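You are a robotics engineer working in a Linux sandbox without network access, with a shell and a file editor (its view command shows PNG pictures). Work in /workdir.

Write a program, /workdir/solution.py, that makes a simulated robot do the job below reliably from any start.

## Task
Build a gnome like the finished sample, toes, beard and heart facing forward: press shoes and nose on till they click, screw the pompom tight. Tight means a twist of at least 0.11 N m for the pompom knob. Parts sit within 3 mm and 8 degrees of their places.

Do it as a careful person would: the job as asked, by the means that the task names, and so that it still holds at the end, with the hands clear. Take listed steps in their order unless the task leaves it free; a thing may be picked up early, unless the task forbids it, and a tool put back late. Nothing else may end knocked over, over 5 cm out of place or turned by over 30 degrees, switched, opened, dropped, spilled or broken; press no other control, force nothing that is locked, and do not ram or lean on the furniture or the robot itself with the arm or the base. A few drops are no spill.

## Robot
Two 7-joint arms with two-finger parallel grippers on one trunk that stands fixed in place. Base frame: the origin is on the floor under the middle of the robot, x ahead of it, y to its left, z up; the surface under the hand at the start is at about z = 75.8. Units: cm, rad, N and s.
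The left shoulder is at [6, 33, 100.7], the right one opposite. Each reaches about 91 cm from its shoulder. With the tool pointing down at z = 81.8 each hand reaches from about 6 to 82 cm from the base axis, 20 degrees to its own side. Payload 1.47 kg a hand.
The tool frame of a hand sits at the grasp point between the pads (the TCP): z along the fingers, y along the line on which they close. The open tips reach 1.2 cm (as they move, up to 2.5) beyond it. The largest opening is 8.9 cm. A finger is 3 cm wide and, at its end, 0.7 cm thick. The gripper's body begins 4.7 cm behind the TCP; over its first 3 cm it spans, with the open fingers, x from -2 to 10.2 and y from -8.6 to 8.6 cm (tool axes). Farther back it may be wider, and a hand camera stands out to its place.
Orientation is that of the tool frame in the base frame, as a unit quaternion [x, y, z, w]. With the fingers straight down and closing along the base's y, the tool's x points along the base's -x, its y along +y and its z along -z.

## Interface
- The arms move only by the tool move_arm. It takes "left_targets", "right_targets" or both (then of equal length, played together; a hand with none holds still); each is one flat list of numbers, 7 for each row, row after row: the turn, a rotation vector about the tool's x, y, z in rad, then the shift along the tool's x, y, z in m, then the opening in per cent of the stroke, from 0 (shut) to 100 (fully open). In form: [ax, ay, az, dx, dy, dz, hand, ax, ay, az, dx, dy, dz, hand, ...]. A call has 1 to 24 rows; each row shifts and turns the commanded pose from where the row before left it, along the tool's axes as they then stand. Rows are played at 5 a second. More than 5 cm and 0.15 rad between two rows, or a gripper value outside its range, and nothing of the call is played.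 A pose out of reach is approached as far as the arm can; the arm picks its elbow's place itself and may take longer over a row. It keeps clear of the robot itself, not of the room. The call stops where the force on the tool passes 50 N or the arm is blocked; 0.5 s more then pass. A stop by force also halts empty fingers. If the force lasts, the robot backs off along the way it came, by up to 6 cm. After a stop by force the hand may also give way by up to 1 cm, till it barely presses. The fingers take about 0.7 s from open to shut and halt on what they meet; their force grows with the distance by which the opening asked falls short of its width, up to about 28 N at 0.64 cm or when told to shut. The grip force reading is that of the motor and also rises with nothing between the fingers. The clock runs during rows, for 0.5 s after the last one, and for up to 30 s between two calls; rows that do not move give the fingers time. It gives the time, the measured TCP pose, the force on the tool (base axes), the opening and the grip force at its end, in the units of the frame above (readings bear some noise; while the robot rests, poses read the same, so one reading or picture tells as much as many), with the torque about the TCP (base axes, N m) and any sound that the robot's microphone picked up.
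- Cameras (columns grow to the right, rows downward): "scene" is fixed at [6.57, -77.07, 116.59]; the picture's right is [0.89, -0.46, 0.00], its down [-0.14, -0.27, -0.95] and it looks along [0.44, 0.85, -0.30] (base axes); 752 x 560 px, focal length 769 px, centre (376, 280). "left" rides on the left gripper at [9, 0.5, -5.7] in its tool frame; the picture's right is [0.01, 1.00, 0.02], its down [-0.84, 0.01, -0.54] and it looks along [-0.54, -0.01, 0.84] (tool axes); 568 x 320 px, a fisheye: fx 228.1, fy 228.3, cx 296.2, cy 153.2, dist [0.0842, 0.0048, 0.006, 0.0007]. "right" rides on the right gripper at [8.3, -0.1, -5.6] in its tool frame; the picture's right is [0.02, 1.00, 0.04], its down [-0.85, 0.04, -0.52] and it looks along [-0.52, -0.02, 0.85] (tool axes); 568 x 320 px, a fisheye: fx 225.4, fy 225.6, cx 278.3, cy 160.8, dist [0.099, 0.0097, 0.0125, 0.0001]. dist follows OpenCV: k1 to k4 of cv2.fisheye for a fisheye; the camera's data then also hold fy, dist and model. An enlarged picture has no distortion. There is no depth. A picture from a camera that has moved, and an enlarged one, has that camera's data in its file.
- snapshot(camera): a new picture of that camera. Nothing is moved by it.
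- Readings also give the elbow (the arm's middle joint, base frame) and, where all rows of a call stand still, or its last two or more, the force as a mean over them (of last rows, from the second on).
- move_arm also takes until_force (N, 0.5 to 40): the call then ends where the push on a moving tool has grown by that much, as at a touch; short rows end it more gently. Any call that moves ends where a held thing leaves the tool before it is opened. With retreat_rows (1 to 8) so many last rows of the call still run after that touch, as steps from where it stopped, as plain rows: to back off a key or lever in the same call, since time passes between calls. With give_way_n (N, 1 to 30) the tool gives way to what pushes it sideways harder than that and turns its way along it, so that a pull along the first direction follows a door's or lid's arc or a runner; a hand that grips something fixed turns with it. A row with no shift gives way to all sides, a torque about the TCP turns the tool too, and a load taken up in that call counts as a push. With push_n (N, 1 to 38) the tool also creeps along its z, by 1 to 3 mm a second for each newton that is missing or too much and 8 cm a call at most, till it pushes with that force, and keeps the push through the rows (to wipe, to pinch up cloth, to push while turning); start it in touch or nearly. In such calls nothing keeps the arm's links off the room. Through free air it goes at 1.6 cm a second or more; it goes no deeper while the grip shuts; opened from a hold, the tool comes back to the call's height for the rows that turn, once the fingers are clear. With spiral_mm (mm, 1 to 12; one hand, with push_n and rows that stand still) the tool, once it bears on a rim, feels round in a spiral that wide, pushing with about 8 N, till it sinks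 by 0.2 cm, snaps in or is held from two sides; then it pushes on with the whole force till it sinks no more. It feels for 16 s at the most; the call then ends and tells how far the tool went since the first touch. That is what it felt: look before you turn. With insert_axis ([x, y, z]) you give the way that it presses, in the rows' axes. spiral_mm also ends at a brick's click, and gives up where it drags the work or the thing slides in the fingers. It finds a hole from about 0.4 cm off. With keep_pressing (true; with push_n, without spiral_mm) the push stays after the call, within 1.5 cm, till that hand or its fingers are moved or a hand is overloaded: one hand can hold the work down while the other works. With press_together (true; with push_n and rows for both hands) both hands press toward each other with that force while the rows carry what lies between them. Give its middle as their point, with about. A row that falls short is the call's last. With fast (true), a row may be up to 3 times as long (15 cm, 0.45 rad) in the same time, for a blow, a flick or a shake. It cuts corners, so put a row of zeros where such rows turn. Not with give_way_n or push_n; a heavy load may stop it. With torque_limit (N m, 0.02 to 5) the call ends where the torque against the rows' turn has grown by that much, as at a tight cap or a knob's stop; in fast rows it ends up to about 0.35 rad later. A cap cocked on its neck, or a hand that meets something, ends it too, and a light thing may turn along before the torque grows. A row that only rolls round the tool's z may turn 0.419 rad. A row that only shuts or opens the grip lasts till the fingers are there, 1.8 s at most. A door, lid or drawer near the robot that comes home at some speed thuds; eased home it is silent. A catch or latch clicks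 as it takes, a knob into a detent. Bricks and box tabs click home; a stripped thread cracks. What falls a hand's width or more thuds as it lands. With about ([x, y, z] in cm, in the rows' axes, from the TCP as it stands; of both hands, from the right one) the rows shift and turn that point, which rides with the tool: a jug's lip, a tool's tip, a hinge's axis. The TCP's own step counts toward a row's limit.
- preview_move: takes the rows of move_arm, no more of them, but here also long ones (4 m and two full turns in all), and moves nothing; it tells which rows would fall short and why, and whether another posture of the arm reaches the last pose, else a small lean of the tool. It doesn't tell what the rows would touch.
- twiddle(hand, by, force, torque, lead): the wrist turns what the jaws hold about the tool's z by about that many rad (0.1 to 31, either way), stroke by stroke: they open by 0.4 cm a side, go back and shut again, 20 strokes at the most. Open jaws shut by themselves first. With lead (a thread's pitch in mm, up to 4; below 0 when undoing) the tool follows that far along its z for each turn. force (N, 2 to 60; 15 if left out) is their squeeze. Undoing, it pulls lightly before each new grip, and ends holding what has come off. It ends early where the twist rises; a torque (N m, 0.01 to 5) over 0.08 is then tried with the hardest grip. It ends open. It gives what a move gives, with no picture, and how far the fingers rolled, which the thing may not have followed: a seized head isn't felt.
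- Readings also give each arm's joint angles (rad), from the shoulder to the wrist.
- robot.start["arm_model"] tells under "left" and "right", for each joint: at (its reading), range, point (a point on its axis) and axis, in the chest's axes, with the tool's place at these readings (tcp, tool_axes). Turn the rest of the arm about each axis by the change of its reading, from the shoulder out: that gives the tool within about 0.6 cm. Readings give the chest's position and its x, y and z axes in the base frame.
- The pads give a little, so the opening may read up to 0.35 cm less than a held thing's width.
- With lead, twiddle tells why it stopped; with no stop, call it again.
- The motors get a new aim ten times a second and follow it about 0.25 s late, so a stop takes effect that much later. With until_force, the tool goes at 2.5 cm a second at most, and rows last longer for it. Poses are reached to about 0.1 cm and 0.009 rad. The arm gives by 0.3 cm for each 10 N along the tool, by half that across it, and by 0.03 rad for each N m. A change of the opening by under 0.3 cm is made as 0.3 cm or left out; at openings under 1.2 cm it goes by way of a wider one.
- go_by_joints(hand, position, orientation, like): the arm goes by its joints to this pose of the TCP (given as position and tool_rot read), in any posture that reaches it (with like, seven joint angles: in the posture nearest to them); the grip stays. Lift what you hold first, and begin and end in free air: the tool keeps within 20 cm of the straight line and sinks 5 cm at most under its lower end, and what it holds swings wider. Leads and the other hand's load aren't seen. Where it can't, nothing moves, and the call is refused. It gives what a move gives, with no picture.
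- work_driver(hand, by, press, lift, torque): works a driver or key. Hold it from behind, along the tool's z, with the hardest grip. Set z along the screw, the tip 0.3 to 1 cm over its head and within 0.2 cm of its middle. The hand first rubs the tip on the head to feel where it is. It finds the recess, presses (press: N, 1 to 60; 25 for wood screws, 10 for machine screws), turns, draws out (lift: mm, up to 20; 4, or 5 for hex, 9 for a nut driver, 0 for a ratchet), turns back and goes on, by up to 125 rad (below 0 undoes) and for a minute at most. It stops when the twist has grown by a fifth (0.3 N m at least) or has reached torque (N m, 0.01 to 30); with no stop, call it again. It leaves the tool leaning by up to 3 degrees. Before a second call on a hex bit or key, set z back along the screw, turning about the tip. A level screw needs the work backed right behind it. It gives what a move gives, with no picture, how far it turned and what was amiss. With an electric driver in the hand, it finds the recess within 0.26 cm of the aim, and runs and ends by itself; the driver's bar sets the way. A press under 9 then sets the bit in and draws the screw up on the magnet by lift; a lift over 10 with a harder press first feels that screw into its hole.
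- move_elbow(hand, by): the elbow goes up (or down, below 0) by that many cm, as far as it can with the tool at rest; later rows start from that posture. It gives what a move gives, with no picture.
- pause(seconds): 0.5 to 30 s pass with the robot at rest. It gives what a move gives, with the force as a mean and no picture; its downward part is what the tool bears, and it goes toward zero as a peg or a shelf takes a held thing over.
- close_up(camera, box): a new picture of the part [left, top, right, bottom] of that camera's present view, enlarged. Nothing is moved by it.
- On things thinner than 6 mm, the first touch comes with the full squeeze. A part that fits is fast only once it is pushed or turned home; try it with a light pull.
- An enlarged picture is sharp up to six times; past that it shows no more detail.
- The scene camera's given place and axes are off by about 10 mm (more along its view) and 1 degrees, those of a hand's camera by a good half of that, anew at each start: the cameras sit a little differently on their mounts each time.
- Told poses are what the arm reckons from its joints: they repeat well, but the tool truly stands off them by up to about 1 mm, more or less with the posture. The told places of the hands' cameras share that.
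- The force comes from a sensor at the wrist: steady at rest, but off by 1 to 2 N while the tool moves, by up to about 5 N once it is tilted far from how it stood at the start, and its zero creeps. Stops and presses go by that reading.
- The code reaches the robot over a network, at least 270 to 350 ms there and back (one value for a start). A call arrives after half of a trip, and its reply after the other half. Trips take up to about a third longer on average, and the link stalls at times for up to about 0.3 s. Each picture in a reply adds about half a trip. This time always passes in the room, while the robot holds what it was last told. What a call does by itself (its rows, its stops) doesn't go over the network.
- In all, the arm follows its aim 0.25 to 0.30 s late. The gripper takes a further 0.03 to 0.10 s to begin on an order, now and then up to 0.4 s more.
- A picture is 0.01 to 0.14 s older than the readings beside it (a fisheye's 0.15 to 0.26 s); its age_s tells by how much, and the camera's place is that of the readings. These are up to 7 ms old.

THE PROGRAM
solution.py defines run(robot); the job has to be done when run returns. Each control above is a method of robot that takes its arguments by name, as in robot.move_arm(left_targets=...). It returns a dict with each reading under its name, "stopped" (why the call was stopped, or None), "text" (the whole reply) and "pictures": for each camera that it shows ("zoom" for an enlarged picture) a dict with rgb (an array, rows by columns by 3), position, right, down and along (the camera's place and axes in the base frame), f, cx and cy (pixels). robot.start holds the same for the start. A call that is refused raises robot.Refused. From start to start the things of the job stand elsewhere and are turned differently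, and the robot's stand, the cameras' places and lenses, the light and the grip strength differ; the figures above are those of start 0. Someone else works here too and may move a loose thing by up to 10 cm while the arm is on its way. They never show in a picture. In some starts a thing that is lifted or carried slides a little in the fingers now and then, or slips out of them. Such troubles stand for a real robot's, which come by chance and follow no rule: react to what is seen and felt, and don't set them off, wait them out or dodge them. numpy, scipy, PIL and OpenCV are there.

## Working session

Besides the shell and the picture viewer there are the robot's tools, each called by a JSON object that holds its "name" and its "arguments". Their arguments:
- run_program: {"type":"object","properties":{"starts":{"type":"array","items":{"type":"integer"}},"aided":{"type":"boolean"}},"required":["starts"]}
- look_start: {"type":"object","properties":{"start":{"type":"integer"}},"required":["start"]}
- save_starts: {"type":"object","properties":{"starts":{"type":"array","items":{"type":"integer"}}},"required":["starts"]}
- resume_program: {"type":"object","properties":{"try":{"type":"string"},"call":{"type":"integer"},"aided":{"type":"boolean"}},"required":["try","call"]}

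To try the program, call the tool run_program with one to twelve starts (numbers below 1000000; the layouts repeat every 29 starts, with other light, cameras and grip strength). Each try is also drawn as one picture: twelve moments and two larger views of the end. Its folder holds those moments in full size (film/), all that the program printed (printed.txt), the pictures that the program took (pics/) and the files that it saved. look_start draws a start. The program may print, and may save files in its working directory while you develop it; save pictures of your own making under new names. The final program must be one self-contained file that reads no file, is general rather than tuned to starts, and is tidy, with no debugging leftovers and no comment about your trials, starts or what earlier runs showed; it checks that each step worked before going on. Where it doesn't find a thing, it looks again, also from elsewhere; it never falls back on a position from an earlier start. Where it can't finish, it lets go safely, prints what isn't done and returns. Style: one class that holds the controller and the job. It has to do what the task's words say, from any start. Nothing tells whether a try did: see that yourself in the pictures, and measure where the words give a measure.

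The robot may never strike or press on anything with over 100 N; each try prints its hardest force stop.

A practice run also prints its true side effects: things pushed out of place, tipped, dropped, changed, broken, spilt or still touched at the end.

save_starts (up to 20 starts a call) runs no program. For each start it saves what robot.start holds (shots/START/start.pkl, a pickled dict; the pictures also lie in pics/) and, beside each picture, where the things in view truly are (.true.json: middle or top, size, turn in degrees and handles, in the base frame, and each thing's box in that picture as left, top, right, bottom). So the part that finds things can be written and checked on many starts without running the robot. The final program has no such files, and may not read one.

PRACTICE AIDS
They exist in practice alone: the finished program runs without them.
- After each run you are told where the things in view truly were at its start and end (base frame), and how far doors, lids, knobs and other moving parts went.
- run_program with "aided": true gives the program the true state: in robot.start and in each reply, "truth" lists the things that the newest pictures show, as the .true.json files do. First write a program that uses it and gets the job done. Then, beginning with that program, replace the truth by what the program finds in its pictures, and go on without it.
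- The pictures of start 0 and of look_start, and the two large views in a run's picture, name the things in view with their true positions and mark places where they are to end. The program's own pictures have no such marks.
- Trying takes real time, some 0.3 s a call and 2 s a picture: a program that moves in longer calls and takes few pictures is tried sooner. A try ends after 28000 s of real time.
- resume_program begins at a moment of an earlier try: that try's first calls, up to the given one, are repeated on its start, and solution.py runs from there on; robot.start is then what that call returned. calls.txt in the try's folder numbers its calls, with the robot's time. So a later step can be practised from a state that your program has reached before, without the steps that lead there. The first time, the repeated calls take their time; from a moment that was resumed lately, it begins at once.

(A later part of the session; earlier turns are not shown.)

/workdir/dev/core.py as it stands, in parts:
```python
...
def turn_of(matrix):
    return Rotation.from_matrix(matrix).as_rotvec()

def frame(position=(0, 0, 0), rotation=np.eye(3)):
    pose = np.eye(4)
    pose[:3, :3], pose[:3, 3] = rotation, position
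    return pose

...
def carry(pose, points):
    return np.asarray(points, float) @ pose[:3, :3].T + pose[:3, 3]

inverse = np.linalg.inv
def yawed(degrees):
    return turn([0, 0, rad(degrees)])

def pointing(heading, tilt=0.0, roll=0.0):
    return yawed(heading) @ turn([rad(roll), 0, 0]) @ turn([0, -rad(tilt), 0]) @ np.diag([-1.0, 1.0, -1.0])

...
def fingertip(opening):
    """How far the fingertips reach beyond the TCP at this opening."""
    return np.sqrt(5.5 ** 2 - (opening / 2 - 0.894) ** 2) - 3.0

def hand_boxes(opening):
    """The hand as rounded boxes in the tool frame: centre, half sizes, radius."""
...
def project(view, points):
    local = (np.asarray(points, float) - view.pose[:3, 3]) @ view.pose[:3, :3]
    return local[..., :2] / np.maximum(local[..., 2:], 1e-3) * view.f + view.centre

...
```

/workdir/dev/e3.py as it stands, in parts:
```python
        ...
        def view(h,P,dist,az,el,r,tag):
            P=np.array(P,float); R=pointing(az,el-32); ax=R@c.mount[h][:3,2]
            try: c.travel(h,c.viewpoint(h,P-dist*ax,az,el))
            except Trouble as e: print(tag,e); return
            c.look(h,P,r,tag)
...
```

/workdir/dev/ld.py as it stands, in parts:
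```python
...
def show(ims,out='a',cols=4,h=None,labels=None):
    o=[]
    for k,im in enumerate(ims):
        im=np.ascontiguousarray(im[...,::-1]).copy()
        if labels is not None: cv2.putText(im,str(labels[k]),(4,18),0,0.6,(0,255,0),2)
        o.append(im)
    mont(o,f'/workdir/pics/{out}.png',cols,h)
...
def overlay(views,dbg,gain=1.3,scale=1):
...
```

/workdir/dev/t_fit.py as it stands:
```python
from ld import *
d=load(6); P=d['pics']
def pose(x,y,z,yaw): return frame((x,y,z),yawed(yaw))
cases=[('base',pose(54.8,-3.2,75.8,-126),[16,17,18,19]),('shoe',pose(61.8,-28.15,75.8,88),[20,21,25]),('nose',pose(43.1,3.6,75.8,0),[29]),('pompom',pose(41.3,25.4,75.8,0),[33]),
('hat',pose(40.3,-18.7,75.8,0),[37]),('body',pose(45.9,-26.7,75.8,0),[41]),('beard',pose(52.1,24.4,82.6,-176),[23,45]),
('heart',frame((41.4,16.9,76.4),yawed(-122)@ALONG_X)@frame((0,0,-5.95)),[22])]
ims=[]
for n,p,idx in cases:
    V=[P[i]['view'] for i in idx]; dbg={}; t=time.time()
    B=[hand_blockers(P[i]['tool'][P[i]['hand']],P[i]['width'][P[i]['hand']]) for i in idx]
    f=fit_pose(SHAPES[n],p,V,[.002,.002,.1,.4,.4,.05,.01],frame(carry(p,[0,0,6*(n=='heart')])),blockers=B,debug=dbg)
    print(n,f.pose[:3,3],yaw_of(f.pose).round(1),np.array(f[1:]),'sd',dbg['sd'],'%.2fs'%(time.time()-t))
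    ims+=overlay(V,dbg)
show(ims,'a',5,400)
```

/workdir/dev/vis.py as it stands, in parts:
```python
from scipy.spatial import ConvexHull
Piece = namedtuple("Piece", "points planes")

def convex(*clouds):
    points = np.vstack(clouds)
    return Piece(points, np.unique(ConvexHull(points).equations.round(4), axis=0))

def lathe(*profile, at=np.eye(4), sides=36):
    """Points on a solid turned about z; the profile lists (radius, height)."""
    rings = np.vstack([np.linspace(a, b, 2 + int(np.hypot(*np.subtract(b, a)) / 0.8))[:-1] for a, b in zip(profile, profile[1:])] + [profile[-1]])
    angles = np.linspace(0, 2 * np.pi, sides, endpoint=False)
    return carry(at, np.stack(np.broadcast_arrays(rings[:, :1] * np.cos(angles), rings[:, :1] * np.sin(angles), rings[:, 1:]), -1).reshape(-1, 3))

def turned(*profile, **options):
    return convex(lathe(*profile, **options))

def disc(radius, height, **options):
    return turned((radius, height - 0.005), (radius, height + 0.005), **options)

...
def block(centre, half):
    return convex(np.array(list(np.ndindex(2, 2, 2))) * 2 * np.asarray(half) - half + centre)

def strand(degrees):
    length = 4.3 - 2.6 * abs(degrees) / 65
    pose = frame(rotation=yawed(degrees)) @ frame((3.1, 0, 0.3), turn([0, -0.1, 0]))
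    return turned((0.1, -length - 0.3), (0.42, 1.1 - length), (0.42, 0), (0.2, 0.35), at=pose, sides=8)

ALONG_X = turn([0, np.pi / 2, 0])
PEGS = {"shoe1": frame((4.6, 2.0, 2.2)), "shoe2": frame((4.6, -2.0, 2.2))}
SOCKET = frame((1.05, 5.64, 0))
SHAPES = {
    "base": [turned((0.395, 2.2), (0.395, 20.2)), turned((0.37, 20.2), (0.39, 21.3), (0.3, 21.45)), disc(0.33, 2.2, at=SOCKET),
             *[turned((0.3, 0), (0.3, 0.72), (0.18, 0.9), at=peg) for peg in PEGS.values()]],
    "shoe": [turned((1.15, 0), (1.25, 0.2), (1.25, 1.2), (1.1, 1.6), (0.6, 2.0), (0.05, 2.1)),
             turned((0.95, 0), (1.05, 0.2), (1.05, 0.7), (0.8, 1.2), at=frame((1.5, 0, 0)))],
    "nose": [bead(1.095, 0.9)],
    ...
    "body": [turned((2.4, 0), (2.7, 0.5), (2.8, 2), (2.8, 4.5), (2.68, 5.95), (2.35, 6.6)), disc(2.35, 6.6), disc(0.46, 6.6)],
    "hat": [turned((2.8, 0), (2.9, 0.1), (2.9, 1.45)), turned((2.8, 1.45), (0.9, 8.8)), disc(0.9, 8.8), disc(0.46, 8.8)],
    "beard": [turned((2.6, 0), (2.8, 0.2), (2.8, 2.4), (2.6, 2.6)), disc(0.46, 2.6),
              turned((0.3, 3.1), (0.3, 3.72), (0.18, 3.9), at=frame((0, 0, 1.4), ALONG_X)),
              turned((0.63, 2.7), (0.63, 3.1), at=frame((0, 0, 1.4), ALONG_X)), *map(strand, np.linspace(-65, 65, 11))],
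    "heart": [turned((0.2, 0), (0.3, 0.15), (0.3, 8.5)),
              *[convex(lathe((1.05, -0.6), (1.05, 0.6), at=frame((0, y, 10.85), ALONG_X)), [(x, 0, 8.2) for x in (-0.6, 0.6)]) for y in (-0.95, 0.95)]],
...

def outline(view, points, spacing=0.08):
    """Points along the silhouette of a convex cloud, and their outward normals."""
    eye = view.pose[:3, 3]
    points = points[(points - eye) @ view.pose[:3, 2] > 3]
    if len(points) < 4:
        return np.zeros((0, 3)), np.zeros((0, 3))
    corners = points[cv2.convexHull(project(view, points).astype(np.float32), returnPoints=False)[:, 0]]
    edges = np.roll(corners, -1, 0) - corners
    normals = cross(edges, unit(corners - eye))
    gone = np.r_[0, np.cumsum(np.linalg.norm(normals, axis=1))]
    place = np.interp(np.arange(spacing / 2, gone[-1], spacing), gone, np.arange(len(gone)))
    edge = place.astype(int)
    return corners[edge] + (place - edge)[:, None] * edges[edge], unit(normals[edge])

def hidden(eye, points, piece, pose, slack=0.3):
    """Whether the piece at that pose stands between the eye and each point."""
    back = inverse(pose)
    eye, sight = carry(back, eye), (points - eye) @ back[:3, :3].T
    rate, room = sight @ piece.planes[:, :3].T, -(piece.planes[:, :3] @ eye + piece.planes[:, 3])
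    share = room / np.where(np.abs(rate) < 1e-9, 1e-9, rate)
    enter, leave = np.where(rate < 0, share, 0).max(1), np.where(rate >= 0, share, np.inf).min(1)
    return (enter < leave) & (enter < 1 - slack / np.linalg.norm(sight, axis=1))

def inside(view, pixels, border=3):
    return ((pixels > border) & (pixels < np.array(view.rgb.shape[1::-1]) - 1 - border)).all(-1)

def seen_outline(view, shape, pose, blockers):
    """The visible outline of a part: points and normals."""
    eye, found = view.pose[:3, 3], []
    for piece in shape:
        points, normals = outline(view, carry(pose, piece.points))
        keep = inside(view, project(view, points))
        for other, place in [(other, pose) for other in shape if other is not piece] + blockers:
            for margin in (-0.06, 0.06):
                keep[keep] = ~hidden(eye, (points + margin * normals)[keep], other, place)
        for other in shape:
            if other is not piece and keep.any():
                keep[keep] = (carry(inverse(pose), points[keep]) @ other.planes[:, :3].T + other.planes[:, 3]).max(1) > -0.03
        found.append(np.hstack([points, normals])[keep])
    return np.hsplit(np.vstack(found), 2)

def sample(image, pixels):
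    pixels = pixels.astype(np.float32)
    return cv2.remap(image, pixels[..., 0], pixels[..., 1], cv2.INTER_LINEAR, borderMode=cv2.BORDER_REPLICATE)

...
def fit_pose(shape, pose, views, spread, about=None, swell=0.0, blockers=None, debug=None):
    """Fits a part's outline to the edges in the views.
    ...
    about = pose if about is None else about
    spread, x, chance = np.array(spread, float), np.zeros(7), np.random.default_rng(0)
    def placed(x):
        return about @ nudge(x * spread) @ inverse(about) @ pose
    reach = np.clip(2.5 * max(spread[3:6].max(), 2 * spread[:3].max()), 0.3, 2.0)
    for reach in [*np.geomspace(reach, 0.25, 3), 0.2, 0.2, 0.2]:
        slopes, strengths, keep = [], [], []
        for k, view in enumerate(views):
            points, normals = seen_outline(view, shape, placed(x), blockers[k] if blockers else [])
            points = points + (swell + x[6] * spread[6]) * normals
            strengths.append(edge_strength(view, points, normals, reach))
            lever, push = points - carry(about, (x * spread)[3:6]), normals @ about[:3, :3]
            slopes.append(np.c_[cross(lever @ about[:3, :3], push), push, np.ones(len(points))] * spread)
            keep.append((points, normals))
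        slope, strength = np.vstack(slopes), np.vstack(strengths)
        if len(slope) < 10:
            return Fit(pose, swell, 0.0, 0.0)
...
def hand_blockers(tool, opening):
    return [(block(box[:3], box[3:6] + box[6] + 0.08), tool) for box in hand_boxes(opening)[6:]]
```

View /workdir/pics/a.png

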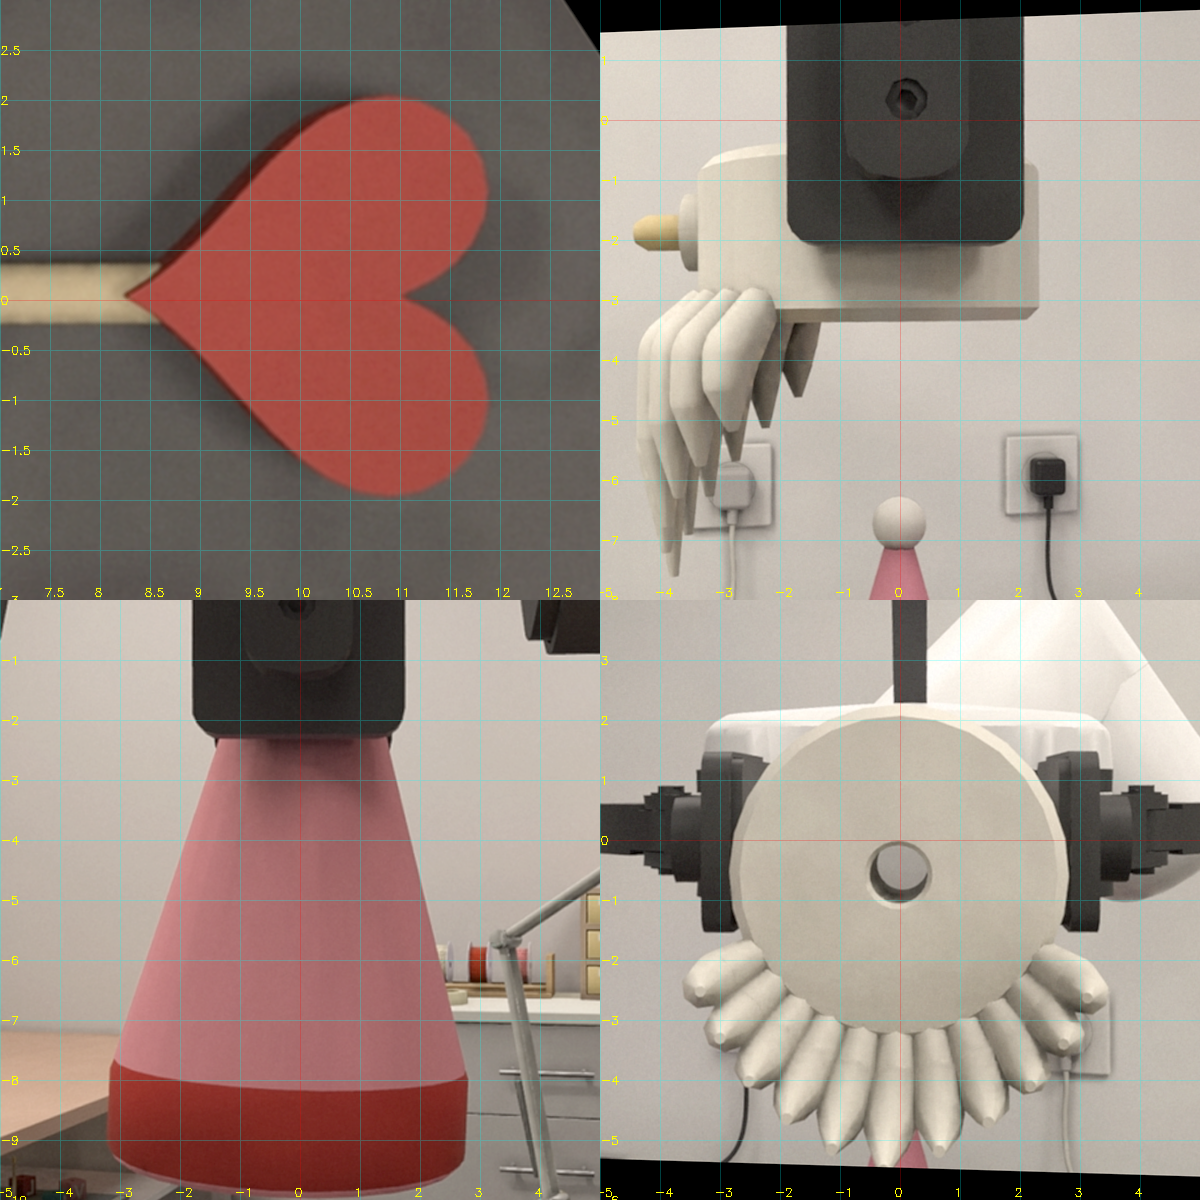

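```bash
cd /workdir/dev; python - <<'E'
s=open('vis.py').read()
a=s.index('def strand'); b=s.index('ALONG_X =')
s=s[:a]+'''def strand(degrees):
    length = 4.35 - 2.75 * abs(degrees) / 60
    rings = [(2.85, 0.35, 0.2), (3.35, -0.6, 0.42), (3.4, -0.55 * length, 0.4), (3.25, -length, 0.08)]
    return convex(*[lathe((size, z), at=frame(rotation=yawed(degrees)) @ frame((out, 0, 0)), sides=8) for out, z, size in rings])

def lobe(side):
    edge = [(0, 8.25), (1.15, 9.5), (1.62, 10), (1.92, 10.5), (2, 10.9), (1.85, 11.4), (1.5, 11.75), (1.05, 11.87), (0.5, 11.7), (0.2, 11.4), (-0.1, 10.85), (-0.1, 8.5)]
    return convex([(x, side * y, z) for x in (-0.6, 0.6) for y, z in edge])

'''+s[b:]
a=s.index('    "heart": ['); b=s.index('}\n\ndef outline')
s=s[:a]+'    "heart": [turned((0.2, 0), (0.3, 0.15), (0.3, 8.5)), lobe(-1), lobe(1)],\n'+s[b:]
s=s.replace('np.linspace(-65, 65, 11)','range(-60, 61, 12)').replace('turned((2.8, 1.45), (0.9, 8.8))','turned((2.88, 1.45), (0.9, 8.8))')
s=s.replace('turned((0.95, 0), (1.05, 0.2), (1.05, 0.7), (0.8, 1.2), at=frame((1.5, 0, 0)))','turned((1.0, 0.05), (1.05, 0.8), (0.8, 1.3), at=frame((1.5, 0, 0))), disc(0.8, 1.3, at=frame((1.5, 0, 0)))')
s=s.replace('''Piece = namedtuple("Piece", "points planes")''','''Piece = namedtuple("Piece", "points planes centre radius")''')
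s=s.replace('''    return Piece(points, np.unique(ConvexHull(points).equations.round(4), axis=0))''','''    centre = (points.min(0) + points.max(0)) / 2
    return Piece(points, np.unique(ConvexHull(points).equations.round(4), axis=0), centre, np.linalg.norm(points - centre, axis=1).max())

def moved(piece, pose):
    return Piece(carry(pose, piece.points), piece.planes @ inverse(pose), carry(pose, piece.centre), piece.radius)''')
a=s.index('def hidden'); b=s.index('def inside')
s=s[:a]+'''def hidden(eye, points, pieces, slack=0.3):
    """Whether any of the pieces stands between the eye and each point, or holds the point."""
    sight, covered = points - eye, np.zeros(len(points), bool)
    distance = np.linalg.norm(sight, axis=1)
    for piece in pieces:
        offset = piece.centre - eye
        near = ~covered & (offset @ offset - (sight @ offset / distance) ** 2 < piece.radius ** 2)
        if near.any():
            rate, room = sight[near] @ piece.planes[:, :3].T, -(piece.planes[:, :3] @ eye + piece.planes[:, 3])
            share = room / np.where(np.abs(rate) < 1e-9, 1e-9, rate)
            enter, leave = np.where(rate < 0, share, 0).max(1), np.where(rate >= 0, share, np.inf).min(1)
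            covered[near] = (enter < leave) & (enter < 1 - slack / distance[near]) | ((rate - room).max(1) < -0.03)
    return covered

'''+s[b:]
a=s.index('def seen_outline'); b=s.index('def sample')
s=s[:a]+'''def seen_outline(view, pieces, blockers):
    """The visible outline of the pieces: points and normals."""
    eye, found = view.pose[:3, 3], []
    for piece in pieces:
        points, normals = outline(view, piece.points)
        keep = inside(view, project(view, points))
        for margin in (-0.06, 0.06):
            keep[keep] = ~hidden(eye, (points + margin * normals)[keep], [other for other in pieces if other is not piece] + blockers)
        found.append(np.hstack([points, normals])[keep])
    return np.hsplit(np.vstack(found), 2)

'''+s[b:]
s=s.replace("seen_outline(view, shape, placed(x), blockers[k] if blockers else [])","seen_outline(view, [moved(piece, placed(x)) for piece in shape], blockers[k] if blockers else [])")
s=s.replace("[(block(box[:3], box[3:6] + box[6] + 0.08), tool) for box in hand_boxes(opening)[6:]]","[moved(block(box[:3], box[3:6] + box[6] + 0.08), tool) for box in hand_boxes(opening)[6:]]")
open('vis.py','w').write(s)
t=open('t_fit.py').read().replace("(52.1,24.4,82.6,-176)","(51.7,24.4,82.6,-176)")
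t=t.replace("ims=[]\n","""ims=[]
cases=[cases[k] for k in (1,4,6,7)]
""")
t=t.replace("show(ims,'a',5,400)","""
for n,i,z in (('shoe',26,2.08+.4),('nose',30,0),('pompom',34,0),('hat',38,0),('body',42,0),('beard',46,0)):
    h=P[i]['hand']; T=P[i]['tool'][h]; w=P[i]['width'][h]
    g={'shoe':(.4,2.5,180,-.6),'nose':(.6,2.2,0,0),'pompom':(.9,3,0,0),'hat':(6.8,2.6,0,0),'body':(4.6,5.5,0,0),'beard':(1.0,5,0,-.4)}[n]
    p=T@inverse(frame((-g[3] if n=='shoe' else g[3],0,g[0]+fingertip(g[1])),pointing(g[2])))
    V=[P[i]['view']]; dbg={}
    f=fit_pose(SHAPES[n],p,V,[.01,.03,.1,.3,.1,.3,.001],T@frame((0,0,1.5)),blockers=[hand_blockers(T,w)],debug=dbg)
    L=inverse(p)@f.pose
    print(n,L[:3,3],np.degrees(turn_of(L[:3,:3])),np.array(f[1:]),'sd',dbg['sd'])
    ims+=overlay(V,dbg)
show(ims,'a',5,380)""")
open('t_fit.py','w').write(t)
E
python t_fit.py
```

```text
shoe [ 61.746 -28.13   75.813] 87.7 [-0.004  0.971 40.16 ] sd [0.002 0.002 0.009 0.01  0.008 0.011 0.004] 0.16s
hat [ 40.403 -18.781  75.813] -1.3 [ 0.001  0.886 30.48 ] sd [0.002 0.002 0.043 0.012 0.015 0.042 0.006] 0.05s
beard [51.685 24.413 82.653] -176.1 [ 0.001  0.964 54.32 ] sd [0.002 0.002 0.004 0.008 0.007 0.02  0.004] 0.17s
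heart [44.561 21.896 76.406] -92.8 [-0.007  0.857 27.84 ] sd [0.002 0.002 0.002 0.011 0.014 0.047 0.005] 0.04s
shoe [-0.669  0.029  0.033] [ 0.011 -0.063  0.264] [-0.     0.948 10.24 ] sd [0.009 0.016 0.022 0.068 0.02  0.053 0.001]
nose [-0.052 -0.05  -0.037] [-0.019  0.034  0.03 ] [0.   1.   5.04] sd [0.01  0.03  0.095 0.078 0.021 0.068 0.001]
pompom [-0.139 -0.027 -0.025] [-0.006  0.079  0.163] [0.  1.  6.8] sd [0.01  0.029 0.089 0.058 0.017 0.049 0.001]
hat [-0.069 -0.028  0.084] [-0.116 -1.526 -1.707] [ 0.     0.779 13.28 ] sd [0.003 0.011 0.061 0.073 0.016 0.043 0.001]
body [ 0.036 -0.012 -0.024] [ 0.104 -0.574  0.272] [ 0.     0.886 21.68 ] sd [0.004 0.004 0.049 0.02  0.01  0.016 0.001]
beard [ 0.047 -0.004  0.009] [-0.152 -0.081 -0.489] [ 0.     0.969 14.96 ] sd [0.007 0.011 0.052 0.028 0.025 0.035 0.001]
```

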